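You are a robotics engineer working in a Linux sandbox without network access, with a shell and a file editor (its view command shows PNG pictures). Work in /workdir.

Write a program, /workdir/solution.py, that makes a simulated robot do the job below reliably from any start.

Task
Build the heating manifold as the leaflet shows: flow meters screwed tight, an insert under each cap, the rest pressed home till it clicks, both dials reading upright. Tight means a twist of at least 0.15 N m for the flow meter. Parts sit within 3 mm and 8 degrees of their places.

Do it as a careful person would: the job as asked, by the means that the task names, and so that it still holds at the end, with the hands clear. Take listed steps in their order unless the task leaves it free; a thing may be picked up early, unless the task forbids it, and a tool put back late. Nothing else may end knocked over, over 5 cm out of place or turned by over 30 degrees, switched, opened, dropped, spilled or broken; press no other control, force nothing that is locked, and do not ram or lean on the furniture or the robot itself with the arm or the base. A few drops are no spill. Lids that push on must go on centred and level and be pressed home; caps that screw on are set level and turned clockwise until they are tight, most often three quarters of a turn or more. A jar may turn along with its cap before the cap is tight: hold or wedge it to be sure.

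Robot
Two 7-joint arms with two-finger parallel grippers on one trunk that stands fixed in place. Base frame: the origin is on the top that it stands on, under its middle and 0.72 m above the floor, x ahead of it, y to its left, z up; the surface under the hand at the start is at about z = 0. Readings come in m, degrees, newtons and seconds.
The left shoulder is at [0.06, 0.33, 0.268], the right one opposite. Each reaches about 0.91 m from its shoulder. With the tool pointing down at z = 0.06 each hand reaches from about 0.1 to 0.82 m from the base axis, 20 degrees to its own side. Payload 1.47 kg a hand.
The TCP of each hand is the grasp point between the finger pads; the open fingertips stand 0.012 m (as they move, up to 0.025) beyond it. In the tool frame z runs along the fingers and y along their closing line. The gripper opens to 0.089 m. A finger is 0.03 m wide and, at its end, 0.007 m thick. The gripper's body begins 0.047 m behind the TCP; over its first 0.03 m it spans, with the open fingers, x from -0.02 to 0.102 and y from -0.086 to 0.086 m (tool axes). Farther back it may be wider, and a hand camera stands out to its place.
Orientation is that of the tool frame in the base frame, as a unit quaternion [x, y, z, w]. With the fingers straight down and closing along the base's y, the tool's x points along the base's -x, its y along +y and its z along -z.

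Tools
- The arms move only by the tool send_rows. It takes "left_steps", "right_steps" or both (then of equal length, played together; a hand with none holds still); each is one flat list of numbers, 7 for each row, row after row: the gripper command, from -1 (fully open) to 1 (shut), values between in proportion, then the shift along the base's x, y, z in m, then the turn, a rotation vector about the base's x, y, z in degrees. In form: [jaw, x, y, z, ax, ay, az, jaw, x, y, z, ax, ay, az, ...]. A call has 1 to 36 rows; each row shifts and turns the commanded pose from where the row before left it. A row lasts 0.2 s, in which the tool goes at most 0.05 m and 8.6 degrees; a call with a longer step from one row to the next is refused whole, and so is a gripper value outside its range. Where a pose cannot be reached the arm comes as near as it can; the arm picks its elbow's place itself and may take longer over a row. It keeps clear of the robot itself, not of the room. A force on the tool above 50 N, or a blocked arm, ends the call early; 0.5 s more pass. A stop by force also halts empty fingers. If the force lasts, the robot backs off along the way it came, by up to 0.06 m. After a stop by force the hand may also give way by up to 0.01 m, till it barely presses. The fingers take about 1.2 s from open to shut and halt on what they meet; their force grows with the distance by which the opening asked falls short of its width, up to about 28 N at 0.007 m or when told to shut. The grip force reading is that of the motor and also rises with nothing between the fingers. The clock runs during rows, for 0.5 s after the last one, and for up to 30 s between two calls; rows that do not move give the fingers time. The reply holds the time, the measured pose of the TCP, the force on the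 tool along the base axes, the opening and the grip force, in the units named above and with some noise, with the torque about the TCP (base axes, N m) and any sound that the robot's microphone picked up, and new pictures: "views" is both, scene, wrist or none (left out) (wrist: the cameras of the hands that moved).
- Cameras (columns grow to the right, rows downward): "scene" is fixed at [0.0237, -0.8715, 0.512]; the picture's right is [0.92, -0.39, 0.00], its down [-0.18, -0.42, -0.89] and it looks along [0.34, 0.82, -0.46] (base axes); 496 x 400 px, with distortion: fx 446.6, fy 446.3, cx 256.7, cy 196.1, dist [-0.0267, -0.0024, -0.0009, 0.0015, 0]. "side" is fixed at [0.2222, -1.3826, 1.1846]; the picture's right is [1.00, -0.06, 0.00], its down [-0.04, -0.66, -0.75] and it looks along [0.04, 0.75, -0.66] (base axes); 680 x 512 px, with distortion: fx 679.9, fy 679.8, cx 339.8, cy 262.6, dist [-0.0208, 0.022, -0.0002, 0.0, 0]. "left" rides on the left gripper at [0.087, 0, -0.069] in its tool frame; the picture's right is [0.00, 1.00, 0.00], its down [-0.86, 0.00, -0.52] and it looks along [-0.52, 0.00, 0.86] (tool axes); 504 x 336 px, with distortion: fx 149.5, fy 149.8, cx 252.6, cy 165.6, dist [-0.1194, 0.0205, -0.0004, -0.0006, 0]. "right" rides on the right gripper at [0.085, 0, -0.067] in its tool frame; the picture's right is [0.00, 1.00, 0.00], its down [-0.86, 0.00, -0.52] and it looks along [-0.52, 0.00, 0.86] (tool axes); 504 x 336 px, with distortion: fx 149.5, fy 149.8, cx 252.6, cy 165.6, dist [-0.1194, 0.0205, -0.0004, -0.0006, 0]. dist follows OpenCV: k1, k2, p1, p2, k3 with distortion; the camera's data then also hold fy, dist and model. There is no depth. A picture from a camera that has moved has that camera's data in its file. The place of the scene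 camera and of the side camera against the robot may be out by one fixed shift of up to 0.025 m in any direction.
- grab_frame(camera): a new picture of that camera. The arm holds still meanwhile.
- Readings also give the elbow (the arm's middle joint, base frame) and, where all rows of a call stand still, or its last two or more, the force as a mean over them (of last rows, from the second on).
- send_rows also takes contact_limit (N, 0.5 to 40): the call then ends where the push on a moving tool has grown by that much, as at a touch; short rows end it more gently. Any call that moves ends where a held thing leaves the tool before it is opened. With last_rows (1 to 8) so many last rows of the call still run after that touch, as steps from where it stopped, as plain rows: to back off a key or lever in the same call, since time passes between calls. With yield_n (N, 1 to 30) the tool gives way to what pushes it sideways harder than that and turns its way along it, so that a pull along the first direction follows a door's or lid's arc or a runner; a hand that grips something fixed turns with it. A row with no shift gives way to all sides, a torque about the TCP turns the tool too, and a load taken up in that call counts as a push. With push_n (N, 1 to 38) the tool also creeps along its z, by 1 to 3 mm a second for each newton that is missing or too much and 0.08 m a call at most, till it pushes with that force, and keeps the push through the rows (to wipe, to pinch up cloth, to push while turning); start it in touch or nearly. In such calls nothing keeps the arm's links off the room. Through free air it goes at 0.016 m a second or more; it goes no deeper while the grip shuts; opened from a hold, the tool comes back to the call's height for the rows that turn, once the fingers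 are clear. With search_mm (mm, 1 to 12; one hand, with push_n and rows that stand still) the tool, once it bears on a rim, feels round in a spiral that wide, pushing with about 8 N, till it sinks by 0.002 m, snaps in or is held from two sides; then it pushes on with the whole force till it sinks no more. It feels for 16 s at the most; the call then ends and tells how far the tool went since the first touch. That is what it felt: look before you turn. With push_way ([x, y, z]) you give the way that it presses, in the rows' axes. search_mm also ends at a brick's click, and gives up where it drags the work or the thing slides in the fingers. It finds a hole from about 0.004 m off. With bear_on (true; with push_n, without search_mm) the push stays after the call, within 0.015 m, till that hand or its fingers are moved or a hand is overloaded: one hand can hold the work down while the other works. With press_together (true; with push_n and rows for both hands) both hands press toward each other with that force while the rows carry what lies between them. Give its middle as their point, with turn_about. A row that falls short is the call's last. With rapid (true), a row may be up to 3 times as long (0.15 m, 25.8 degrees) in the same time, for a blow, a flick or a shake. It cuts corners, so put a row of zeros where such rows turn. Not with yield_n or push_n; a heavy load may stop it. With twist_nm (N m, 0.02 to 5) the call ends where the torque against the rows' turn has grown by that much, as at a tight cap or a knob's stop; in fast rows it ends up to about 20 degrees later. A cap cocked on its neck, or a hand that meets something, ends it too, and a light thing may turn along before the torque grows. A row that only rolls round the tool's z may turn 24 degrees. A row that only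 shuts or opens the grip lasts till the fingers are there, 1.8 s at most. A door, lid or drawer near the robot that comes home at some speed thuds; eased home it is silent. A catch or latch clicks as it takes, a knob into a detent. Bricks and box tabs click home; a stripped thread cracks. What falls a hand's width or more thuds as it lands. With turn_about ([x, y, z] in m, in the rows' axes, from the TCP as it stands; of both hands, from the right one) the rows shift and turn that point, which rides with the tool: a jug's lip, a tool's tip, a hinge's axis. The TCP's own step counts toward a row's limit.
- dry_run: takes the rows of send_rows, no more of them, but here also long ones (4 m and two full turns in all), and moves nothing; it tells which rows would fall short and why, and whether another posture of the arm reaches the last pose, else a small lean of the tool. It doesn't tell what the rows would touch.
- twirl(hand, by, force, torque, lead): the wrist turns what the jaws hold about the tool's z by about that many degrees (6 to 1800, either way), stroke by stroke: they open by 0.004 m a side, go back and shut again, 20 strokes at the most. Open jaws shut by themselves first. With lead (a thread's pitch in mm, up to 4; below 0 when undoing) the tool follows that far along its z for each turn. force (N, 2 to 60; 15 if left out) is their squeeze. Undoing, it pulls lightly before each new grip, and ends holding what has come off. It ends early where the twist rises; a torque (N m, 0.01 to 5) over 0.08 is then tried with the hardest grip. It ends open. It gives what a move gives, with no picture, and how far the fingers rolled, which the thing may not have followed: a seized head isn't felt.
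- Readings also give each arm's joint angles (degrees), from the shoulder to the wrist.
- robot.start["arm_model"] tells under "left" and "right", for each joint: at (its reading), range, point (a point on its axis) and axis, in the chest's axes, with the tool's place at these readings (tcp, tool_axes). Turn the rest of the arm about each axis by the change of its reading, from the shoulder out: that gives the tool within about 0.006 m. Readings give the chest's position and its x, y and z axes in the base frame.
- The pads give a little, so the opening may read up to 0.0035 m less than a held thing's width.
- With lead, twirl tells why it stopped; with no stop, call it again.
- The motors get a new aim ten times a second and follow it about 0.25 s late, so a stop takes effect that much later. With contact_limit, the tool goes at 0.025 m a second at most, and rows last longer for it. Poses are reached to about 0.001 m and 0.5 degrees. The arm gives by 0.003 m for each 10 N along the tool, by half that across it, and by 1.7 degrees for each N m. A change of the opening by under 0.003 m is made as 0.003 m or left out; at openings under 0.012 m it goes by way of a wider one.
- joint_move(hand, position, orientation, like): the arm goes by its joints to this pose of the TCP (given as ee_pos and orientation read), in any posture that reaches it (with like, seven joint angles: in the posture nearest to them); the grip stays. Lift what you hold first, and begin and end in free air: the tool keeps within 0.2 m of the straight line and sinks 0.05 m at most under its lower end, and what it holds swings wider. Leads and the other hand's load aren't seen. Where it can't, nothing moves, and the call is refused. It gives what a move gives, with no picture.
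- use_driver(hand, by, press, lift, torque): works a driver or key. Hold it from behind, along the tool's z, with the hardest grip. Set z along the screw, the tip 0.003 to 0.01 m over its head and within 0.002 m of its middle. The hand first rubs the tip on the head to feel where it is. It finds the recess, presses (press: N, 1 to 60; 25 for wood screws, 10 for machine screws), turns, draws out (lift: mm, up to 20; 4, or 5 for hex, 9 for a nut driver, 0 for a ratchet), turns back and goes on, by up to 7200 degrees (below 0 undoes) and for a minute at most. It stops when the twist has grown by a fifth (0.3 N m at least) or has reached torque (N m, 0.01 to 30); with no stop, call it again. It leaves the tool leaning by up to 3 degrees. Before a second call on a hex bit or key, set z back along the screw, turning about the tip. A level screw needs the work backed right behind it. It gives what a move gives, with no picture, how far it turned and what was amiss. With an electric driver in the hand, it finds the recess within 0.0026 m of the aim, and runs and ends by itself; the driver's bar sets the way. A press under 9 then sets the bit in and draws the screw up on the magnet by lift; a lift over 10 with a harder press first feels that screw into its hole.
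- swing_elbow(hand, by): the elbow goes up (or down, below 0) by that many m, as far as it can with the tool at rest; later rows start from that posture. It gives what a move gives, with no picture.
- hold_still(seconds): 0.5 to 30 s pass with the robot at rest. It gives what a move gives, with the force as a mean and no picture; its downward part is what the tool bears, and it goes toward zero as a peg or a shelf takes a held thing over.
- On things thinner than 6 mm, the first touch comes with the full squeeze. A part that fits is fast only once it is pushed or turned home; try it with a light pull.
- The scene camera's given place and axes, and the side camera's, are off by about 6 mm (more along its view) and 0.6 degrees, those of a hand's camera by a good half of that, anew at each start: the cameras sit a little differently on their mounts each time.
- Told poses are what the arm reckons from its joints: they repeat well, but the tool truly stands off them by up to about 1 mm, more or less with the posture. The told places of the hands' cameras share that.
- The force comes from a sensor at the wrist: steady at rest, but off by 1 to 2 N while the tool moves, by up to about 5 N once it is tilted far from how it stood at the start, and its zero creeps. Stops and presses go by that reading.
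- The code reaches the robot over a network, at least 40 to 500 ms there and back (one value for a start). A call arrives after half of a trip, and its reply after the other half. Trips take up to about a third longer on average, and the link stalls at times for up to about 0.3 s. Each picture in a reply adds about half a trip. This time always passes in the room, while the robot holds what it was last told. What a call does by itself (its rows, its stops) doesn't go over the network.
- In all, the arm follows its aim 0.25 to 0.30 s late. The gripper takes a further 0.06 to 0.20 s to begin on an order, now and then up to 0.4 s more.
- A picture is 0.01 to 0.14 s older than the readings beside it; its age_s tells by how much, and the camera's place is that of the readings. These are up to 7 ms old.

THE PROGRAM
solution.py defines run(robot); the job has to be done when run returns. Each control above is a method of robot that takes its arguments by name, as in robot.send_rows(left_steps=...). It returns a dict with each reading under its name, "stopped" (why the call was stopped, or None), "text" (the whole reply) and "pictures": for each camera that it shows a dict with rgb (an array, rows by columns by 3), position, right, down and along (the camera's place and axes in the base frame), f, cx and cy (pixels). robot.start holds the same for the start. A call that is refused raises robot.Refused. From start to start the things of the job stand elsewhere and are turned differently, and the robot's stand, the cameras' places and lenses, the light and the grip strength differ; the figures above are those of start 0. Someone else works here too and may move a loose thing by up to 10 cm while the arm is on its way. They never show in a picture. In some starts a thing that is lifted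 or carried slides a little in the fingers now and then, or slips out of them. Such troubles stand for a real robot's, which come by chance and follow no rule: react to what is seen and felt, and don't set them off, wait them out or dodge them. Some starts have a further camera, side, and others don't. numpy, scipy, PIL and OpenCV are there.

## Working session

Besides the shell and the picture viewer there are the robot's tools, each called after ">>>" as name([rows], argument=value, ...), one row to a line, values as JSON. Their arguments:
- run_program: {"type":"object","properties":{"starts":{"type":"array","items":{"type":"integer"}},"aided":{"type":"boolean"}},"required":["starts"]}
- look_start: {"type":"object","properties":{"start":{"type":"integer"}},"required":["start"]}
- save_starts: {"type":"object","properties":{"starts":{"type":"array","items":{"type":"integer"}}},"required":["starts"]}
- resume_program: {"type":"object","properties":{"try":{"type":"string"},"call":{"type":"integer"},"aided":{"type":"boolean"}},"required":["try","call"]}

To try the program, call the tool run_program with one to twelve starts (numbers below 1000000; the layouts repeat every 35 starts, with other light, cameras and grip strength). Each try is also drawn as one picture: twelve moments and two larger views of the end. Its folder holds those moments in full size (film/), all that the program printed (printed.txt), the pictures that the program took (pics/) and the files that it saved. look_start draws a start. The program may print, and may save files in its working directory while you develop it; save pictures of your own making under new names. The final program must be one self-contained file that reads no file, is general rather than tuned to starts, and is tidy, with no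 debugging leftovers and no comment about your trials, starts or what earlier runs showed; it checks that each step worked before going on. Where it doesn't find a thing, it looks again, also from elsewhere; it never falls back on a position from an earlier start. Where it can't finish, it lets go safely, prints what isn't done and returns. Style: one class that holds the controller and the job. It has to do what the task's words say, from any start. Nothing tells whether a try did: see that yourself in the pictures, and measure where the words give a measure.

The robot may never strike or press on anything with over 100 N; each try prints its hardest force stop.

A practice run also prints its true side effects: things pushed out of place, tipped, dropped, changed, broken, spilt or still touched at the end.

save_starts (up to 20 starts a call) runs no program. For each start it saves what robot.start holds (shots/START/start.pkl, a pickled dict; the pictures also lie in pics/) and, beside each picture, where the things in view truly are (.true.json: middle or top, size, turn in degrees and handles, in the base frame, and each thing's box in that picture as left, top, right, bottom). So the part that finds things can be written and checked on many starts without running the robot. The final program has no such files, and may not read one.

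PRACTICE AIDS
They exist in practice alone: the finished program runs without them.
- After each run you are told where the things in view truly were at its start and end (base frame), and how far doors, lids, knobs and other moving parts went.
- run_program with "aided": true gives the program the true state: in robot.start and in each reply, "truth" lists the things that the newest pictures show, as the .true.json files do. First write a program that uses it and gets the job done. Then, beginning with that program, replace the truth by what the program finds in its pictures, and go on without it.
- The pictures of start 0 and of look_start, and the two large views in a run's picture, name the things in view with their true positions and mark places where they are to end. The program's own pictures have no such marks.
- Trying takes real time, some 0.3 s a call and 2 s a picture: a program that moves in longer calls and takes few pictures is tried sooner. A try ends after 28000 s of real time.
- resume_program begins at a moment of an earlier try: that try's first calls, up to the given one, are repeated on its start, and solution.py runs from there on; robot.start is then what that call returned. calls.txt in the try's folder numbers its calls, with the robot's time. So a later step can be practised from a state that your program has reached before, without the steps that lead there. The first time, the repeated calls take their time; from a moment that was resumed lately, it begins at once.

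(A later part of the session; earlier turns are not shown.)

```bash
cd /workdir/src; cat c_see.py d_fit.py e_find.py
```

```text
    # ---------------------------------------------------------------- cameras

    def make_view(self, hand, picture):
        """A hand camera's picture, balanced on the gripper's grey body, with its camera's data."""
        rgb = picture['rgb'].astype(np.float32)
        grey = np.median(rgb[-30:-5, 190:320].reshape(-1, 3), axis=0)
        gain = grey.mean() / grey
        rgb = np.minimum(rgb * gain, 255 * gain.min())
        view = Record(hand=hand, rgb=cv2.GaussianBlur(rgb, (0, 0), 0.6), tool=self.tool(hand), width=self.opening(hand),
                      position=np.array(picture['position'], float),
                      axes=np.array([picture[key] for key in ('right', 'down', 'along')], float),
                      focal=np.array([picture['f'], picture.get('fy', picture['f'])]),
                      centre=np.array([picture['cx'], picture['cy']]), dist=np.array(picture['dist'], float))
        view.free = self.finger_mask(view)
        return view

    def take_view(self, hand):
        reply = self.robot.grab_frame(camera=hand)
        self.truth = reply.get('truth')  #D
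        self.log('view', hand)  #D
        return self.make_view(hand, reply['pictures'][hand])

    def camera(self, view):
        """The true place and axes of a view's camera."""
        error = self.mount[view.hand]
        return view.position + error[:3] @ view.axes, cv2.Rodrigues(error[3:])[0] @ view.axes

    def project(self, view, points):
        origin, axes = self.camera(view)
        seen = (np.asarray(points) - origin) @ axes.T
        depth = np.maximum(seen[..., 2], 0.2 * np.linalg.norm(seen, axis=-1))
        x, y = seen[..., 0] / depth, seen[..., 1] / depth
        k1, k2, p1, p2, k3 = view.dist
        r2 = x * x + y * y
        gain = 1 + r2 * (k1 + r2 * (k2 + r2 * k3))
        bent = [x * gain + 2 * p1 * x * y + p2 * (r2 + 2 * x * x), y * gain + p1 * (r2 + 2 * y * y) + 2 * p2 * x * y]
        return np.stack(bent, -1) * view.focal + view.centre

    def sample(self, view, image, points):
        """An image's values where these points of the room show in it; zero outside."""
        at = self.project(view, points).astype(np.float32)
        return cv2.remap(image, at[..., 0], at[..., 1], cv2.INTER_LINEAR)

    @staticmethod
    def plane(xs, ys, z):
        return np.stack(np.meshgrid(xs, ys, [z], indexing='ij'), -1)[:, :, 0]

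    @staticmethod
    def bench_mask(view):
        red, green, blue = cv2.split(cv2.GaussianBlur(view.rgb, (0, 0), 1.0))
        mask = ((green > 1.06 * np.maximum(red, blue)) & (green > 25)).astype(np.float32)
        return cv2.morphologyEx(mask, cv2.MORPH_OPEN, np.ones((5, 5), np.uint8)) * view.free

    def note_bench(self, view):
        """Adds the green bench that a view shows to the map; the wall and the leaflet stand where it ends."""
        self.bench |= self.sample(view, self.bench_mask(view), self.plane(self.bench_x, self.bench_y, 0)) > 0.5
        self.left_edge = self.bench_y[self.bench.sum(0) > 15].max(initial=0.47)
        around = self.plane(np.arange(-18, 19) * BENCH_CELL, np.arange(-46, 47) * BENCH_CELL, 0)
        within = (self.bench_x > 0.4) & (self.bench_x < 0.65)
        best = 0.3
        for yaw in range(-16, 17, 2):
            x, y, _ = np.moveaxis(around @ self.turn(2, yaw), -1, 0)
            front, behind = ((np.abs(y) < LEAFLET_HALF) & (np.abs(x - middle) < 0.015) for middle in (-0.015, 0.015))
            score = cv2.filter2D(self.bench.astype(np.float32), -1, front / front.sum() - 2 * behind / behind.sum())[within]
            i, j = np.unravel_index(score.argmax(), score.shape)
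            if score[i, j] > best:
                best, self.leaflet = score[i, j], self.pose(self.bench_x[within][i], self.bench_y[j], 0, yaw)

    def spot_manifold(self, views):
        """The rough pose of the manifold: where the two rows of brass ports show best."""
        cell = 0.003
        xs, ys = np.arange(0.1, 0.6, cell), np.arange(-0.6, 0.7, cell)
        radius = np.hypot(*np.mgrid[-10:11, -10:11]) * cell
        inner, outer = radius < 0.014, (radius > 0.018) & (radius < 0.026)
        kernel = (inner / inner.sum() - outer / outer.sum()).astype(np.float32)
        spots = 0
        for view in views:
            red, green, blue = cv2.split(view.rgb)
            brass = np.clip((np.minimum(red, 1.3 * green) - blue) / (view.rgb.max(2) + 15), 0, 1)
            brass[FREE_ROWS:] = 0
            spots = np.maximum(spots, cv2.filter2D(self.sample(view, brass, self.plane(xs, ys, 0.07)), -1, kernel))
        best, pose = 0, None
        for yaw in range(-15, 16):
            shifts = self.apply(self.pose(yaw=yaw), [(x, y, 0) for x in (-BAR, BAR) for y in PORTS]) / cell
            score = np.mean([cv2.warpAffine(spots, np.float32([[1, 0, -dy], [0, 1, -dx]]), spots.shape[::-1])
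                             for dx, dy, _ in shifts], axis=0)
            i, j = np.unravel_index(score.argmax(), score.shape)
            if score[i, j] > best:
                best, pose = score[i, j], self.pose(xs[i], ys[j], 0, yaw)
        return pose, best

    def viewpoints(self, hand, spot, height):
        """Poses and postures from which a hand's camera looks down on a spot, the handiest first."""
        room, tool = self.room(hand), self.carried_balls(hand)
        found = []
        for yaw in range(0, 360, 30):
            point = spot[:2] + 0.02 * self.turn(2, yaw)[:2, 0]
            point[0] = np.clip(point[0], 0.18, 0.45)
            for side, nearest, farthest in ((-MIRROR[hand], 0.22, 2), (MIRROR[hand], 0.28, 0.62)):
                base = SHOULDER[:2] * (1, side)
                reach = np.linalg.norm(point - base)
                point = base + (point - base) * np.clip(reach, nearest, farthest) / reach
            pose = self.pose(*point, height, yaw, 180)
            joints, cost = self.postures(hand, pose)
            if not len(joints):
                continue
            joints = joints[cost.argmin()]
            behind = (spot[:2] - point) @ pose[:2, 0]
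            off = np.linalg.norm(spot[:2] - point) + 2 * max(-0.04 - behind, 0)
            if self.clearance(hand, joints, room, tool)[0] > 0.025:
                effort = cost.min() + 0.1 * np.linalg.norm(joints - self.joints(hand))
                found.append(Record(pose=pose, joints=joints, yaw=yaw, off=off, cost=effort + 400 * off))
        return sorted(found, key=lambda option: option.cost)

    def look_at(self, hand, spot, height=0.2, unlike=()):
        """A view of a spot from above, turned away from the given earlier views."""
        self.take_over(hand)
        options = self.viewpoints(hand, np.asarray(spot), height)
        for option in options:
            apart = [abs((option.yaw - self.yaw(view.tool) + 180) % 360 - 180) for view in unlike]
            option.cost += 2 * max(90 - min(apart, default=90), 0)
        for option in sorted(options, key=lambda option: option.cost)[:4]:
            if self.travel(hand, option.joints, option.pose):
                return self.take_view(hand)
        return None

    # ---------------------------------------------------------------- fitting outlines

    def finger_mask(self, view):
        """The pixels that the gripper leaves free."""
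        free = np.ones(view.rgb.shape[:2], np.uint8)
        points = self.tool_balls(view.width)[:FINGER_BALLS, :3]
        for side in (-1, 1):
            finger = points[side * points[:, 1] > 0]
            for piece in (finger[finger[:, 2] > -0.02], finger[finger[:, 2] < -0.01]):
                at = self.project(view, self.apply(view.tool, piece))
                cv2.fillConvexPoly(free, cv2.convexHull(at.round().astype(np.int32)), 0)
        free[FREE_ROWS:] = free[:3] = 0
        free[:, :20] = free[:, -20:] = 0
        return cv2.erode(free, np.ones((5, 5), np.uint8))

    def in_sight(self, view, points, cover):
        """Which points show in a view: clear of the gripper, and not behind the given columns."""
        column, row = self.project(view, points).round().astype(int).T
        clear = view.free[np.clip(row, 0, view.free.shape[0] - 1), np.clip(column, 0, view.free.shape[1] - 1)] > 0
        if cover is None or not len(points):
            return clear
        rays = self.camera(view)[0] - points
        rays /= np.linalg.norm(rays, axis=1, keepdims=True)
        along = points[:, None] + rays[:, None] * np.arange(0.006, 0.13, 0.008)[:, None]
        near = cover[np.linalg.norm(cover[:, :2] - points[0, :2], axis=1) < 0.15 + cover[:, 3:5].max(1)]
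        return clear & np.all(self.column_gaps(near, along.reshape(-1, 3)).reshape(len(points), -1) > 0.001, axis=1)

    def outline(self, view, shape, pose, cover=None):
        """Points on the visible outline of each coloured piece, with their pixels and outward directions."""
        origin = self.camera(view)[0]
        hulls = []
        for piece in shape:
            points = self.apply(pose, piece.points)
            at = self.project(view, points)
            corners = cv2.convexHull(at.astype(np.float32), returnPoints=False).ravel()
            side = np.roll(at[corners], -1, 0) - at[corners]
            length = np.linalg.norm(side, axis=1) + 1e-9
            hulls.append(Record(colour=piece.colour, points=piece.points[corners], at=at[corners], length=length,
                                out=side[:, ::-1] * (1, -1) / length[:, None], far=np.linalg.norm(points.mean(0) - origin)))
        found = []
        for hull in hulls:
            if hull.colour is None:
                continue
            run = np.r_[0, np.cumsum(hull.length)]
            steps = np.linspace(0, run[-1], int(np.clip(run[-1] / 2, 12, 60)), endpoint=False) + 0.3
            k = np.minimum(np.searchsorted(run, steps, 'right') - 1, len(hull.length) - 1)
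            share = ((steps - run[k]) / hull.length[k])[:, None]
            points = hull.points[k] * (1 - share) + np.roll(hull.points, -1, 0)[k] * share
            at = self.project(view, self.apply(pose, points))
            keep = self.in_sight(view, self.apply(pose, points), cover)
            for other in hulls:
                if keep.any() and other is not hull and (other.colour == hull.colour or other.far < hull.far):
                    keep &= ((at[:, None] - other.at) * other.out).sum(2).max(1) > 0.7
            if keep.any():
                found.append((hull.colour, points[keep], at[keep], hull.out[k][keep]))
        return found

    def edges(self, view, shape, pose, reach, cover):
        """For each outline point, the colour's edge next to it. Rows: the point, the edge, its direction, its weight."""
        steps = np.arange(-reach - 1, reach + 1.01, 0.5)
        rows = [np.zeros((0, 8))]
        for colour, points, at, out in self.outline(view, shape, pose, cover):
            line = (at[:, None] + out[:, None] * steps[:, None]).astype(np.float32)
            rgb = cv2.remap(view.rgb, line[..., 0], line[..., 1], cv2.INTER_LINEAR, borderMode=cv2.BORDER_REPLICATE)
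            level = rgb.max(2) + 15
            by_hue = colour == 'gilt' or reach > 2 and colour in ('brass', 'red', 'blue')
            value = rgb @ TINT[colour] - 1.5 * (colour == 'grey') * np.ptp(rgb, axis=2)
            value *= 100 / (level if by_hue else level.mean(1, keepdims=True))
            fall = value[:, :-4] - value[:, 4:]
            k = np.clip(fall.argmax(1), 1, fall.shape[1] - 2)
            before, peak, after = (fall[np.arange(len(k)), k + d] for d in (-1, 0, 1))
            shift = steps[k + 2] + 0.25 * np.clip((after - before) / (2 * peak - before - after + 1e-6), -1, 1)
            weight = (peak >= np.maximum(before, after)) * (peak > 5) * np.clip(peak / 15, 0, 1)
            rows.append(np.c_[points, at + out * shift[:, None], out, weight])
        return np.concatenate(rows)

    def fit(self, views, shape, pose_of, spread, cover=None, reaches=(4, 3, 2, 1.5, 1.5), trust=0.3):
        """Fits the numbers that pose_of takes, each from zero, to the views.

        Returns them, the share of the outline that lies on an edge, and the count of outline points.
        """
        def misfit(numbers):
            pose = pose_of(numbers)
            return np.concatenate([((self.project(view, self.apply(pose, rows[:, :3])) - rows[:, 3:5]) * rows[:, 5:7]).sum(1)
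                                   for view, rows in zip(views, found)])

        scaled = np.zeros(len(spread))
        for reach in reaches:
            found = [self.edges(view, shape, pose_of(scaled * spread), reach, cover) for view in views]
            weight = np.concatenate(found)[:, 7]
            for _ in range(3):
                off = misfit(scaled * spread)
                slopes = np.array([misfit((scaled + 0.01 * unit) * spread) - off for unit in np.eye(len(spread))]) / 0.01
                weighted = slopes * weight ** 2 / (1 + (3 * off / reach) ** 2)
                scaled -= np.linalg.solve(weighted @ slopes.T + trust * np.eye(len(spread)), weighted @ off + trust * scaled)
        on_edge = (np.abs(misfit(scaled * spread)) < 1.0) & (weight > 0)
        return scaled * spread, on_edge.sum() / max(len(on_edge), 1), len(on_edge)

    def calibrate(self, views):
        """Fits the manifold's pose and the cameras' mounts together, to views of the empty ports."""
        rough = self.manifold

        def pose_of(numbers):
            self.mount = {'right': numbers[3:9], 'left': numbers[9:]}
            return rough @ self.pose(*numbers[:2], 0, numbers[2])

        spread = np.r_[0.01, 0.01, 2.0, np.tile([0.003, 0.003, 0.006, 0.007, 0.007, 0.007], 2)]
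        numbers, share, count = self.fit(views, self.brass_shape(), pose_of, spread, None, (9, 7, 5, 3, 2, 1.5, 1.5), 10)
        self.manifold = pose_of(numbers)
        return share, count

    # ---------------------------------------------------------------- finding the parts

    @staticmethod
    def colour_maps(view):
        """For each colour, how surely each free pixel has it."""
        red, green, blue = cv2.split(view.rgb)
        level = view.rgb.max(2) + 5
        hue = {colour: view.rgb @ np.float32(TINT[colour]) / level for colour in ('red', 'blue', 'gilt')}
        maps = {'red': np.minimum(hue['red'] / 0.15 + 0.2, (blue / (green + 5) - 0.65) / 0.1),
                'blue': (hue['blue'] - 0.12) / 0.2,
                'gilt': np.minimum((hue['gilt'] - 0.17) / 0.12, (red - 0.95 * green) / level / 0.05),
                'white': 1.4 - 10 * np.ptp(view.rgb, axis=2) / level,
                'wood': np.minimum((red - 1.08 * green) / level / 0.05, (green - 1.06 * blue) / level / 0.05)}
        return {colour: np.clip(value, 0, 1) * view.free for colour, value in maps.items()}

    @staticmethod
    def ring_mean(image, inner, outer):
        """The mean of a map of the bench over a ring around each of its cells."""
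        span = int(outer / CELL) + 1
        radius = np.hypot(*np.mgrid[-span:span + 1, -span:span + 1]) * CELL
        kernel = ((radius >= inner) & (radius <= outer)).astype(np.float32)
        return cv2.filter2D(image, -1, kernel / kernel.sum())

    def note_blocks(self, view, wood, window):
        """Brings the map of the wooden blocks up to date: wood shows both at their top's height and at their foot's."""
        planes = [self.plane(self.cells_x, self.cells_y[window], z) for z in (0, BLOCK_TOP)]
        bench, cells = self.bench_mask(view), self.wood[:, window]
        cells[np.min([self.sample(view, wood, plane) for plane in planes], axis=0) > 0.5] = 1
        cells[np.max([self.sample(view, bench, plane) for plane in planes], axis=0) > 0.5] = 0
        solid = cv2.morphologyEx(self.wood, cv2.MORPH_OPEN, np.ones((3, 3), np.uint8))
        solid = cv2.morphologyEx(solid, cv2.MORPH_CLOSE, np.ones((7, 7), np.uint8))
        self.blocks = []
        for contour in cv2.findContours(solid, cv2.RETR_EXTERNAL, cv2.CHAIN_APPROX_SIMPLE)[0]:
            (i, j), (a, b), yaw = cv2.minAreaRect(np.ascontiguousarray(contour[:, 0, ::-1]))
            if min(a, b) * CELL > 0.04 and cv2.contourArea(contour) * CELL ** 2 > 0.002:
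                self.blocks.append((self.cells_x[0] + i * CELL, self.cells_y[0] + j * CELL, yaw,
                                    (a + 2) * CELL / 2, (b + 2) * CELL / 2, 0, BLOCK_TOP))

    def guesses(self, view, maps, xs, ys):
        """Places where a part may stand, from the colours at the height of its top."""
        def level(colour, z):
            return self.sample(view, maps[colour], self.plane(xs, ys, z))

        mean = self.ring_mean
        gilt, vent, face = level('gilt', 0.033), level('white', 0.058), level('white', 0.04)
        scores = {('cap', 'blue'): mean(level('blue', 0.016), 0, 0.019),
                  ('flow meter', 'red'): mean(level('red', 0.041), 0, 0.015),
                  ('valve insert', None): 1.5 * (mean(gilt, 0, 0.011) - mean(gilt, 0.016, 0.022)),
                  ('air vent', None): mean(vent, 0, 0.016) - 0.5 * mean(vent, 0.022, 0.028)}
        for colour in ('red', 'blue'):
            scores['handle', colour] = 2 * mean(level(colour, 0.012), 0, 0.016)
            scores['thermometer', colour] = np.minimum(mean(face, 0, 0.017), 8 * mean(level(colour, 0.038), 0.016, 0.023))
        for (kind, colour), score in scores.items():
            score = cv2.GaussianBlur(score, (0, 0), 1.5)
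            peaks = np.argwhere((score > 0.25) & (score == cv2.dilate(score, np.ones((13, 13), np.uint8))))
            for i, j in peaks[np.argsort(-score[tuple(peaks.T)])][:12]:
                yaw = 0
                if kind == 'handle':
                    around = np.arange(-0.03, 0.0301, CELL)
                    patch = self.sample(view, maps[colour], self.plane(xs[i] + around, ys[j] + around, 0.014))
                    moments = cv2.moments(patch * (np.hypot(around, around[:, None]) < 0.03))
                    yaw = -np.degrees(np.arctan2(2 * moments['mu11'], moments['mu20'] - moments['mu02'])) / 2
                yield kind, colour, self.pose(xs[i], ys[j], KINDS[kind].rest, yaw)

    def cover(self, without=None):
        """The columns that may hide something from a camera."""
        columns = BASES + self.columns(self.steel_shape() + self.brass_shape(), self.manifold)
        for part in self.parts:
            if part.fitted and part is not without:
                columns += self.columns(part.shape, part.pose)
        return np.array(columns)

    def measure(self, view, kind, colour, guess, cover, expected=False):
        """Fits a part that stands near a guessed pose; None where its outline isn't there."""
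        shape = self.shape(kind, colour)
        spread = (0.004, 0.004, 8.0 if kind == 'handle' else 0.0)
        numbers, share, count = self.fit([view], shape, lambda n: guess @ self.pose(n[0], n[1], 0, n[2]), spread, cover)
        pose = guess @ self.pose(numbers[0], numbers[1], 0, numbers[2])
        if share < (0.56 if count > 45 else 0.66) - 0.13 * expected or count < 16 or np.hypot(*numbers[:2]) > 0.012:
            return None
        distance = np.linalg.norm(pose[:3, 3] - view.position)
        if kind == 'thermometer' and distance < 0.24:
            pose = pose @ self.pose(yaw=self.dial_turn(view, pose))
        return Record(kind=kind, colour=colour, shape=shape, pose=pose, fitted=False, share=share, count=count, view=view,
                      distance=distance, failures=[])

    def dial_turn(self, view, pose):
        """How far a dial's face is turned from the given pose, by the marks on it; zero where they don't show."""
        cell, half = 0.0005, 40
        around = np.arange(-half, half + 1) * cell
        grey = self.sample(view, view.rgb.mean(2), self.apply(pose, self.plane(around, around, 0.034)))
        face = (np.hypot(around, around[:, None]) < 0.0145).astype(np.float32)
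        paper = cv2.GaussianBlur(grey * face, (0, 0), 5) / (cv2.GaussianBlur(face, (0, 0), 5) + 1e-6)
        ink = cv2.GaussianBlur(face * (1 - grey / (paper + 1)), (0, 0), 1.5)
        angle, radius, darkness = DIAL_MARKS.T
        turns = np.arange(-180.0, 180.0)
        marks = (self.turn(2, turns[:, None] + angle)[..., :2, 0] * radius[:, None] / cell + half).astype(np.float32)
        score = np.max([cv2.remap(ink, marks[..., 1] + j, marks[..., 0] + i, cv2.INTER_LINEAR) @ darkness
                        for i, j in product(range(-4, 5), repeat=2)], axis=0)
        best = turns[score.argmax()]
        rival = score[np.abs((turns - best + 180) % 360 - 180) > 25].max()
        self.log('marks', best, score.max(), rival / score.max())  #D
        return best if score.max() > 0.3 and rival < 0.92 * score.max() else 0.0

    def find_parts(self, view):
        """The loose parts that a view shows."""
        window = np.abs(self.cells_y - view.tool[1, 3]) < 0.28
        window = slice(window.argmax(), window.argmax() + window.sum())
        maps, cover = self.colour_maps(view), self.cover()
        self.note_blocks(view, maps['wood'], window)
        found = [self.measure(view, part.kind, part.colour, part.pose, cover, True) for part in self.loose()
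                 if np.linalg.norm(part.pose[:3, 3] - view.position) < 0.35]
        known = [part.pose[:2, 3] for part in found if part and part.share > 0.8]
        for kind, colour, guess in self.guesses(view, maps, self.cells_x, self.cells_y[window]):
            foot = guess[None, :3, 3] * (1, 1, 0)
            on_block = bool(self.blocks) and self.column_gaps(np.array(self.blocks), foot).min() < 0.002
            if on_block != (KINDS[kind].rest > 0) or any(np.linalg.norm(foot[0, :2] - place) < 0.02 for place in known):
                continue
            if self.leaflet_gaps(foot)[0] > -0.015 and self.column_gaps(cover, foot + 0.04 * UP).min() > 0.002:
                found.append(self.measure(view, kind, colour, guess, cover))
        parts = []
        for part in sorted(filter(None, found), key=lambda part: -part.share * np.sqrt(part.count)):
            if all(np.linalg.norm(part.pose[:2, 3] - other.pose[:2, 3]) > 0.022 for other in parts):
                parts.append(part)
        return parts

    def loose(self, job=None):
        """The parts that lie ready, or only those for one job."""
        return [part for part in self.parts if not part.fitted and part is not self.held
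                and (job is None or (part.kind, part.colour) == (job.kind, job.colour))]

    def notice(self, view):
        """Brings the list of loose parts up to date with a view."""
        self.note_bench(view)
        found, cover = self.find_parts(view), self.cover()
        for part in self.loose():
            match = next((new for new in found if np.linalg.norm(new.pose[:2, 3] - part.pose[:2, 3]) < 0.015), None)
            if match:
                found = [new for new in found if new is not match]
                moved = np.linalg.norm(match.pose[:2, 3] - part.pose[:2, 3]) > 0.006
                if moved or match.distance < max(part.distance, 0.24):
                    vars(part).update(vars(match), failures=part.failures)
            elif np.linalg.norm(part.pose[:3, 3] - view.position) < 0.3 \
                    and self.in_sight(view, self.part_balls(part, part.pose)[:, :3], cover).mean() > 0.9:
                self.log('gone', part.kind, part.colour, part.pose[:3, 3])  #D
                self.forget(part)
        for part in found:  #D
            self.log('new', part.kind, part.colour, part.pose[:3, 3], round(part.share, 2), part.count)  #D
        self.parts += found

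    def forget(self, part):
        self.parts = [other for other in self.parts if other is not part]
```

```bash
cd /workdir/src; cat fake.py t_plan.py t_way.py hv.py t8.py dev.py ed.py mk.sh; cat sm.sh; ls ../runs | tr '\n' ' '
```

```text
"""Kinematic stand-in for the robot, to test the planner offline."""
import pickle, numpy as np, time
from scipy.spatial.transform import Rotation
class Refused(Exception): pass
class Fake:
    Refused=Refused
    def __init__(s,n):
        s.start=pickle.load(open(f'/workdir/shots/{n}/start.pkl','rb'));s.st=dict(s.start);s.log=[];s.st['stopped']=None
    def joint_move(s,hand,position,orientation,like):
        s.log.append((hand[0],np.round(like).astype(int).tolist()))
        s.st.update({hand+'_ee_pos':position,hand+'_orientation':orientation,hand+'_joint angles':like});return dict(s.st)
    def send_rows(s,**k): return dict(s.st)
    def grab_frame(s,camera): return {'pictures':{camera:s.start['pictures'][camera]}}
# offline feasibility of every pick and place, from the truth
from dev import *
import os;os.chdir('/tmp')
man=pickle.load(open('/workdir/w/man.pkl','rb'))
BLUE=pickle.load(open('/workdir/src/blue.pkl','rb'))
for n in map(int,sys.argv[1:]):
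    r=Fake(n);b=ManifoldBuilder(r);t0=time.time();b.log=lambda *a:None
    views=[b.make_view(h,r.start['pictures'][h]) for h in MIRROR]
    for v in views:b.note_bench(v)
    yc=min((-.1925,-.0925,-.0425,.0075,.1075,.2075,.3075),key=lambda y:abs(y-man[n][1]));b.manifold=b.pose(0.3232,yc)
    def add(k,c,P): b.parts.append(Record(kind=k,colour=c,shape=b.shape(k,c),pose=P,fitted=False,failures=[]))
    for t in TRUTH[n]:
        k=t['name'].replace('blue valve ','').replace('red ','');P=b.pose(*t['centre'][:2],KINDS[k].rest,t['yaw']+90)
        add(k,{'cap':'blue','valve insert':None,'air vent':None}.get(k,'red'),P)
        if k=='thermometer': add(k,'blue',P@b.pose(0,-0.072));c=b.apply(P,(0.031,-0.036,0));b.blocks.append((*c[:2],t['yaw']+90,0.055,0.06,0,0.024))
    add('handle','blue',b.pose(*BLUE[n][:2],0,BLUE[n][2]))
    c=np.mean([t['centre'][:2] for t in TRUTH[n] if t['name'] in('flow meter','valve insert')],0);b.blocks.append((*c,TRUTH[n][0]['yaw']+90,0.055,0.108,0,0.024))
    places=[('flow meter','red',BAR,y) for y in PORTS]+[(k,c,-BAR,y) for k,c in (('valve insert',None),('cap','blue')) for y in PORTS]+[('air vent',None,x,VENT_SOCKET) for x in (BAR,-BAR)]+[(k,c,x,y) for k,y in (('thermometer',DIAL_SOCKET),('handle',SPINDLE)) for c,x in (('red',BAR),('blue',-BAR))]
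    out=[];b.take_over('left')
    b.jobs=[Record(kind=k,colour=c,seat=b.manifold@b.pose(x,y,KINDS[k].seat),failures=[],travel=KINDS[k].mouth-KINDS[k].seat) for k,c,x,y in places]
    b.search=lambda j:None
    def co(j):
        p=b.plan_pick(j,b.loose(j));out.append(f'[{j.colour} aside {p.style} {p.cost:.0f}]');p.part.pose=j.seat
    b.carry_out=co
    for i,job in enumerate(b.jobs):
        k=job.kind
        if i in (0,12): b.make_room()
        p=b.plan_pick(job,b.loose(job))
        if p is None: out.append(k[:3].upper()+'!!');continue
        b.take_over(p.hand);r.st[p.hand+'_gripper_width']=b.state[p.hand+'_gripper_width']=p.width
        ok=b.travel(p.hand,p.joints,p.hover);p.part.hold=np.linalg.inv(p.pose)@p.part.pose;b.held=p.part
        up=b.free_above(p.pose,b.carried_balls(p.hand),b.room(p.hand),0.04);b.call('joint_move',hand=p.hand,position=up[:3,3],orientation=Rotation.from_matrix(up[:3,:3]).as_quat(),like=b.posture_near(p.hand,up,p.joints))
        o=min(b.place_options(p.hand,job,p.part,p.part.hold),key=lambda o:o.cost+0.05*np.linalg.norm(o.joints-p.joints))
        ok2=b.travel(p.hand,o.joints,o.hover);b.held=None;p.part.fitted=True;p.part.pose=job.seat
        up=b.free_above(o.pose,b.carried_balls(p.hand),b.room(p.hand),0.055);q=b.posture_near(p.hand,up,o.joints)
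        b.call('joint_move',hand=p.hand,position=up[:3,3],orientation=Rotation.from_matrix(up[:3,:3]).as_quat(),like=o.joints if q is None else q)
        out.append(p.hand[0]+(f'{p.style[1]:+d}' if p.style[1] else '')+(f'o{round(p.style[2]*1000)}' if p.style[2] else '')+('F' if abs(p.joints[4])>90 else '')+('f' if abs(o.joints[4])>90 else '')+('' if ok and ok2 else 'WAY!')+(f'({p.cost:.0f})' if p.cost>170 else ''))
    print(n,yc,round(time.time()-t0),len(r.log),' '.join(out),flush=True)
import sys
src=open('t_plan.py').read()
src=src.replace("    out=[];b.take_over","""    route=b.route
    def dbg(hand,goal,barred):
        w=route(hand,goal,barred)
        if w is None:
            room,tool=b.room(hand),b.carried_balls(hand);s=b.joints(hand)
            print('noway',hand,s.round(),goal.round(),b.clearance(hand,[s,goal],room,tool),b.frames(hand,[s,goal])[-1][:,:3,3].ravel())
            for q in (s,goal):
                P=b.frames(hand,q)[-1][0];g=b.gaps(room,b.moved_balls(P,tool)).min(0);print('  nearest',g.argmin()-len(g),[b.clearance(hand,b.posture_near(hand,b.shifted(P,l*UP),q),room,tool).round(3) for l in (0.03,0.06,0.13) if b.posture_near(hand,b.shifted(P,l*UP),q) is not None])
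        return w
    b.route=dbg
    out=[];b.take_over""")
exec(src)
"""Rebuilds the views of a run from its pictures and log."""
from dev import *
import re,os
def nums(s): return np.array([float(x) for x in re.findall(r'-?\d+\.?\d*(?:e-?\d+)?',s)])
def cam(p):
    T=np.eye(4);T[:3,:3]=np.array([p['right'],p['down'],p['along']]).T;T[:3,3]=p['position'];return T
class Run:
    def __init__(s,name):
        s.name=name;s.dir='/workdir/runs/'+name;s.n=int(name.split('start')[1])
        s.b=ManifoldBuilder(Fake(s.n%35))
        s.lines=[re.sub(r'np\.float64|array','',l) for l in open(s.dir+'/log.txt')]
        for l in s.lines:
            if ' calibrated ' in l:
                v=nums(l);s.b.manifold=s.b.pose(v[3],v[4],0,v[5]);s.b.mount={'right':v[6:12],'left':v[12:18]}
        pics=sorted(f for f in glob.glob(s.dir+'/pics/*.json') if not os.path.basename(f).startswith('000') and 'true' not in f)
        s.off={h:np.linalg.inv(cam(json.load(open(f'{s.dir}/pics/000_{h}.json'))))@s.b.tool(h) for h in MIRROR}
        s.items=[];w={};job=None;part=None
        for i,l in enumerate(s.lines):
            t=l.split()
            if len(t)>2 and t[2] in('l','r') and ' w ' in l: w[t[2]]=float(re.search(r' w (\S+)',l).group(1))
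            if t[1]=='JOB': job=' '.join(t[2:-1]),t[-1]
            if t[1]=='plan': part=nums(l[l.index('['):l.index(']')])
            if t[1]=='view':
                nxt=[]
                for m in s.lines[i+1:]:
                    if m.split()[0]!=t[0] or m.split()[1]=='view':break
                    nxt.append(m)
                prev=[m for m in s.lines[max(0,i-3):i] if '    ' in m[:14]]
                s.items.append(Record(k=len(s.items),file=pics[len(s.items)],hand=t[2],clock=float(t[0]),width=w[t[2][0]],job=job,part=part,next=nxt,prev=prev[-1] if prev else ''))
        pr=open(s.dir+'/printed.txt').read() if os.path.exists(s.dir+'/printed.txt') else ''
    def view(s,it):
        p=json.load(open(it.file));p['rgb']=np.array(Image.open(it.file[:-4]+'png').convert('RGB'))
        T=cam(p)@s.off[it.hand];U,_,V=np.linalg.svd(T[:3,:3]);T[:3,:3]=U@V
        s.b.state[it.hand+'_ee_pos']=T[:3,3];s.b.state[it.hand+'_orientation']=Rotation.from_matrix(T[:3,:3]).as_quat();s.b.state[it.hand+'_gripper_width']=it.width
        return s.b.make_view(it.hand,p)
    def tag(s,it):
        x=' '.join(it.next)
        for k in('truth hover','hold','fitted',' low '):
            if k in x:return k.split()[-1]
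        return 'look' if 'joint_move' in it.prev else 'rows'
def true_near(r,kind,p):
    ts=[t for t in TRUTH[r.n%35] if kind.split()[-1] in t['name'] and (kind!='valve insert' or 'insert' in t['name'])]
    t=min(ts,key=lambda t:np.linalg.norm(np.array(t['centre'][:2])-p[:2]))
    return r.b.pose(*t['centre'][:2],KINDS[kind].rest,t['yaw']+90)
from hv import *
r=Run(sys.argv[1]);ims=[]
for k in map(int,sys.argv[2:]):
    it=r.items[k];im=np.array(Image.open(it.file[:-4]+'png').convert('RGB'))[:250,60:444]
    im=np.clip(im*min(2,120/np.median(im[:200])),0,255).astype(np.uint8).copy()
    cv2.putText(im,f'{k} {it.clock} {it.hand} {r.tag(it)}',(3,14),0,.5,(255,255,0));ims.append(im)
sheet(ims,3)
import sys;sys.path.insert(0,'/workdir')
import pickle,glob,json,time
from solution import *
from fake import *
from PIL import Image
from scipy.optimize import least_squares
np.set_printoptions(precision=4,suppress=True,linewidth=170)
def sheet(ims,cols,f='/workdir/w/o.png'):
    H=max(i.shape[0] for i in ims);W=max(i.shape[1] for i in ims)
    o=np.zeros((H*((len(ims)+cols-1)//cols),W*cols,3),np.uint8)
    for k,i in enumerate(ims): o[(k//cols)*H:(k//cols)*H+i.shape[0],(k%cols)*W:(k%cols)*W+i.shape[1]]=i if i.ndim==3 else i[...,None]
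    Image.fromarray(o).save(f)
def survey(n):
    d=pickle.load(open(glob.glob(f'/workdir/runs/012_start{n}/**/survey.pkl',recursive=True)[0],'rb'))
    for t,v in d['views']: v.rgb=v.rgb.astype(np.float32)
    b=ManifoldBuilder(Fake(n%35));b.manifold=d['manifold']
    for t,v in d['views']: v.free=b.finger_mask(v)
    return b,d
SURVEYS=[10,27,23,26,28,16,33,3]

TRUTH=pickle.load(open('/workdir/w/truth.pkl','rb'))
def draw(b,view,items,centre=None,half=40,sc=5,cover=None):
    if centre is None: u0,v0,w,h=0,0,504,250
    else:
        c=b.project(view,np.array(centre));u0,v0,w,h=int(c[0])-half,int(c[1])-half,2*half,2*half
    g=min(2.2,130/np.median(view.rgb[:200,:,1]))
    im=cv2.warpAffine(np.clip(view.rgb*g,0,255).astype(np.uint8),np.float32([[sc,0,-u0*sc],[0,sc,-v0*sc]]),(int(w*sc),int(h*sc)),flags=cv2.INTER_CUBIC)
    for shape,pose in items:
        for _,_,uv,_ in b.outline(view,shape,pose,cover):
            for u in uv: cv2.circle(im,(int(round((u[0]-u0)*sc)),int(round((u[1]-v0)*sc))),1 if sc>3 else 0,(0,255,255),-1)
    return im
def sub(f,a,b,n=1):
    s=open(f).read();assert s.count(a)>=1,(f,a);open(f,'w').write(s.replace(a,b) if n==0 else s.replace(a,b,n))
def between(f,a,b,new):
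    s=open(f).read();i=s.index(a);j=s.index(b,i) if b else len(s);open(f,'w').write(s[:i]+new+s[j:])
cd /workdir/src; cat a_head.py b_arm.py c_see.py d_fit.py e_find.py f_job.py ${1:-z_run.py} > ../solution.py
# summary of troubles in runs
for d in "$@"; do echo "== $d $(grep -c . $d/printed.txt) $(grep calibrated $d/log.txt | cut -d' ' -f3)"; grep -E "MISSED|NOT |LOST|ASIDE|TRUTH|stopped': '(?!it sank)" $d/log.txt | cut -c1-150; grep "'stopped'" $d/log.txt | grep -v "it sank\|twist at the wrist\|push on\|touch" | cut -c1-260; done
003_start12 004_start0 005_start0 006_start0 007_start15 008_start0 009_start0 009_start35 010_start0 011_start0 011_start105 011_start140 011_start175 011_start210 011_start245 011_start35 011_start70 012_start10 012_start16 012_start23 012_start26 012_start27 012_start28 012_start3 012_start33 013_start0 013_start10 013_start26 013_start3 014_start10 014_start13 014_start14 014_start15 014_start22 014_start25 014_start27 014_start28 014_start3 014_start32 014_start7 014_start8 
```

```bash
cd /workdir/runs; tail -n 32 014_start13/log.txt | cut -c1-200; echo; tail -n 22 014_start14/log.txt | cut -c1-200; echo; tail -n 12 014_start22/log.txt | cut -c1-200
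```

```text
386.2 fitted (array([-0.9761,  1.115 ,  0.    ]), np.float64(0.97), 34, np.float64(-59.6))
386.2 truth fitted flow meter err [0.4 0.6 0. ] yaw -149.6 179.0 tilt 0
386.2 JOB flow meter red
386.2 plan left flow meter [0.148  0.4992 0.012 ] (345, 0, 0) 108 [ -2.4 -22.5 -47.5 154.1 156.1 -44.2 -45. ]
387.6     send_rows l [0.388  0.3348 0.164 ] [ 30 -26 -30 150 -16  55 -35]  F [0.3, 0.1, 0.1] w 0.0407 
390.2     joint_move l [0.4801 0.473  0.3143] [ 12 -39 -38 152  70  21 -39] 1.0 F [0.0, -0.4, -0.9] w 0.0407 
392.8     joint_move l [0.1474 0.4992 0.1708] [ -3 -33 -42 150 155 -58 -41] 1.0 F [0.3, 0.3, -0.1] w 0.0407 
393.9     joint_move l [0.1477 0.499  0.111 ] [ -2 -24 -48 154 155 -45 -44] 1.0 F [0.2, 0.0, 0.0] w 0.0407 
393.9 view left
393.9 truth hover flow meter err [0.7 1.2 0. ] yaw -90.0 -124.0 tilt 0
398.0     send_rows l [0.1484 0.5008 0.0555] [ 10 -11 -65 156 160 -31 -52]  F [0.3, 0.2, 0.3] w 0.0407 
398.0 view left
398.0 low [-0.5906  0.4875  0.    ] 1.0 48 -0.0
398.0 truth low flow meter err [1.4 1.5 0. ] yaw -90.0 -124.0 tilt 0
399.3     send_rows l [0.1483 0.5002 0.0558] [ 10 -11 -65 156 160 -31 -52]  F [-1.4, -1.3, 0.1] w 0.0268 
401.0     send_rows l [0.1486 0.5001 0.0974] [  1 -21 -51 155 155 -42 -44]  F [0.1, 0.1, -0.9] w 0.0268 
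401.0 place flow meter [0.3884 0.3906 0.065 ] 2 [-10.3 -19.   -0.  151.9   0.3  47.  -55.5]
402.4     joint_move l [0.2295 0.5254 0.1201] [  2 -34 -51 155 153 -31 -41] 3.0 F [0.1, -0.1, -0.7] w 0.0268 
403.7     joint_move l [0.3    0.5482 0.178 ] [  2 -47 -51 155 152 -19 -41] 0.0 F [0.2, -0.2, -1.3] w 0.0268 
403.7 place flow meter [0.3884 0.3906 0.065 ] 17 [-10.5 -18.8  -0.  151.7  -0.   47.2  34.5]
405.3     joint_move l [0.3437 0.5705 0.2659] [  2 -59 -50 155 151  -7 -39] 2.0 F [0.4, 0.5, -1.3] w 0.0268 
405.3 place flow meter [0.3884 0.3906 0.065 ] 32 [ -10.4  -19.3   -0.   152.1    0.2   47.1 -130.5]
407.1     joint_move l [0.3503 0.5897 0.3719] [  0 -70 -48 156 146   6 -32] 7.0 F [0.4, -0.3, -1.3] w 0.0268 
407.1 place flow meter [0.3884 0.3906 0.065 ] 47 [-10.6 -19.   -0.  151.8  -0.2  47.3 109.5]
409.0     joint_move l [0.3488 0.5894 0.4324] [ -1 -67 -37 150 142   0 -18] 5.0 F [0.3, -0.2, -1.2] w 0.0268 
409.0 place flow meter [0.3884 0.3906 0.065 ] 123 [-10.4 -18.8  -0.  151.7   0.1  47.2  19.5]
410.9     joint_move l [0.3474 0.5886 0.4927] [  3 -65 -31 140 143  -8 -13] 0.0 F [0.6, -0.1, -1.4] w 0.0268 
410.9 place flow meter [0.3884 0.3906 0.065 ] 137 [ -10.4  -19.3   -0.   152.1    0.1   47.1 -145.5]
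413.6     joint_move l [0.2937 0.5862 0.5967] [  1 -77 -30 141 138   5  -7] 6.0 F [0.6, -0.2, -1.4] w 0.0268 
416.7     joint_move l [0.1994 0.574  0.6852] [-22 -78 -28 146 128  34  20] 27.0 F [0.5, -0.3, -1.4] w 0.0268 
419.4     joint_move l [0.1203 0.2129 0.7439] [-14 -63 -15 103  66 105   9] 3.0 F [0.0, 0.0, -0.7] w 0.0264 
421.5     joint_move l [0.2461 0.3304 0.6286] [ -1 -19   0  59   0 140   0] 1.0 F [0.1, -0.2, -0.6] w 0.0264 

654.4 truth fitted blue valve cap err [-0.2 -0.1  0. ] yaw -59.9 -28.0 tilt 0
654.4 JOB cap blue
654.4 plan right cap [0.1259 0.0915 0.    ] (255, 0, 0) 29 [ 81.1   5.2   0.  136.8   0.2  38.    6. ]
656.1     send_rows r [0.2578 0.2795 0.151 ] [71 38  1 77 -1 65 -3]  F [-0.1, 0.5, -0.5] w 0.0472 {'head pan, tilt': [33.3, 62.4]}
658.3     joint_move r [0.1533 0.0634 0.3787] [ 71 -14   5 107   1  87   1] 5.0 F [-0.2, 0.7, -0.4] w 0.0472 {'head pan, tilt': [33.3, 62.4]}
660.1     joint_move r [0.1257 0.0916 0.0876] [ 70   5  11 136  -2  39   8] 11.0 F [-0.4, 0.4, -0.2] w 0.0472 {'head pan, tilt': [33.3, 62.4]}
660.1 view right
660.1 truth hover blue valve cap err [0.5 1.3 0. ] yaw -90.0 -102.0 tilt 0
663.7     send_rows r [0.1284 0.0923 0.0321] [ 70  13  10 138  -4  29   9]  F [-0.4, 0.6, -0.2] w 0.0472 {'head pan, tilt': [33.3, 62.4]}
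663.7 view right
663.7 low [-0.3931  0.735   0.    ] 0.86 56 -0.0
663.7 truth low blue valve cap err [1.1 0.7 0. ] yaw -90.0 -102.0 tilt 0
665.2     send_rows r [0.1286 0.092  0.0329] [ 70  13  10 138  -4  29   9]  F [-0.3, 0.5, -0.1] w 0.0348 {'head pan, tilt': [33.3, 62.4]}
666.9     send_rows r [0.1286 0.0921 0.0748] [ 69   7  12 137  -2  36   7]  F [-0.4, 0.5, -0.5] w 0.0348 {'head pan, tilt': [33.3, 62.4]}
666.9 place cap [0.2578 0.3349 0.075 ] 2 [73.6 53.1  0.  50.2 -0.3 76.4 13.5]
669.3     joint_move r [0.1625 0.1019 0.4042] [64 -5 12 94  0 91 10] 7.0 F [-0.2, 0.5, -0.6] w 0.0348 {'head pan, tilt': [33.3, 62.4]}
669.3 place cap [0.2578 0.3349 0.075 ] 17 [ 73.4  53.3   0.   49.9  -0.1  76.7 133.5]
669.3 place cap [0.2578 0.3349 0.075 ] 38 [ 73.7  53.7   0.   49.3  -0.3  77.2 -61.5]
669.3 place cap [0.2578 0.3349 0.075 ] 53 [  73.5   53.8    0.    49.    -0.1   77.4 -151.5]
669.3 place cap [0.2578 0.3349 0.075 ] 128 [73.6 53.1  0.  50.4 -0.2 76.3 28.5]
669.3 place cap [0.2578 0.3349 0.075 ] 144 [ 73.4  53.2   0.   50.1  -0.1  76.6 118.5]
674.7     joint_move r [ 0.2453 -0.3304  0.628 ] [  0 -19   0  59   0 141   0] 1.0 F [-0.2, 0.5, -0.4] w 0.0348 {'head pan, tilt': [33.3, 62.4]}

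729.9     joint_move l [ 0.1995 -0.116   0.2635] [ 66   2   0 108  14  76  90] 1.0 F [-0.5, 0.0, -0.3] w 0.0473 
731.6     joint_move l [ 0.1541 -0.2769  0.1503] [70 40  1 75 28 77 62] 1.0 F [-0.8, -0.6, -0.4] w 0.0473 
732.5     joint_move l [ 0.154  -0.2767  0.1507] [70 40  1 75 28 77 62] 1.0 F [-0.7, -0.1, -0.2] w 0.0473 
733.5     joint_move l [ 0.154  -0.2767  0.1508] [70 40  1 75 28 77 62] 1.0 F [-0.8, -0.1, -0.2] w 0.0473 
734.3     joint_move l [ 0.154  -0.2767  0.1508] [70 40  1 75 28 77 62] 1.0 F [-0.8, 0.1, -0.2] w 0.0473 
735.2     joint_move l [ 0.154  -0.2767  0.1508] [70 40  1 75 28 77 62] 1.0 F [-0.6, -0.1, -0.2] w 0.0473 
736.0     joint_move l [ 0.154  -0.2767  0.1508] [70 40  1 75 28 77 62] 1.0 F [-0.7, -0.2, 0.0] w 0.0473 
736.0 plan left cap [ 0.1452 -0.2768  0.    ] (180, -45, 0) 151 [66.7 51.9 -0.  69.1 40.3 82.8 52.5]
740.6     joint_move l [ 0.1572 -0.2767  0.1496] [65 47  3 67 38 87 57] 0.0 F [-0.9, -0.3, -0.1] w 0.0473 
741.6     joint_move l [ 0.1579 -0.277   0.2101] [64 45  4 62 38 93 62] 1.0 F [-0.9, -0.7, -0.2] w 0.0473 
742.8     joint_move l [ 0.1364 -0.2551  0.2217] [65 40  2 69 39 94 53] 2.0 F [-1.2, 0.1, -0.4] w 0.0473 
742.8 plan right cap [ 0.1452 -0.2768  0.    ] (180, -45, 0) 151 [ 11.7 -15.4   0.  162.7   8.7  77.3   6. ]
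```

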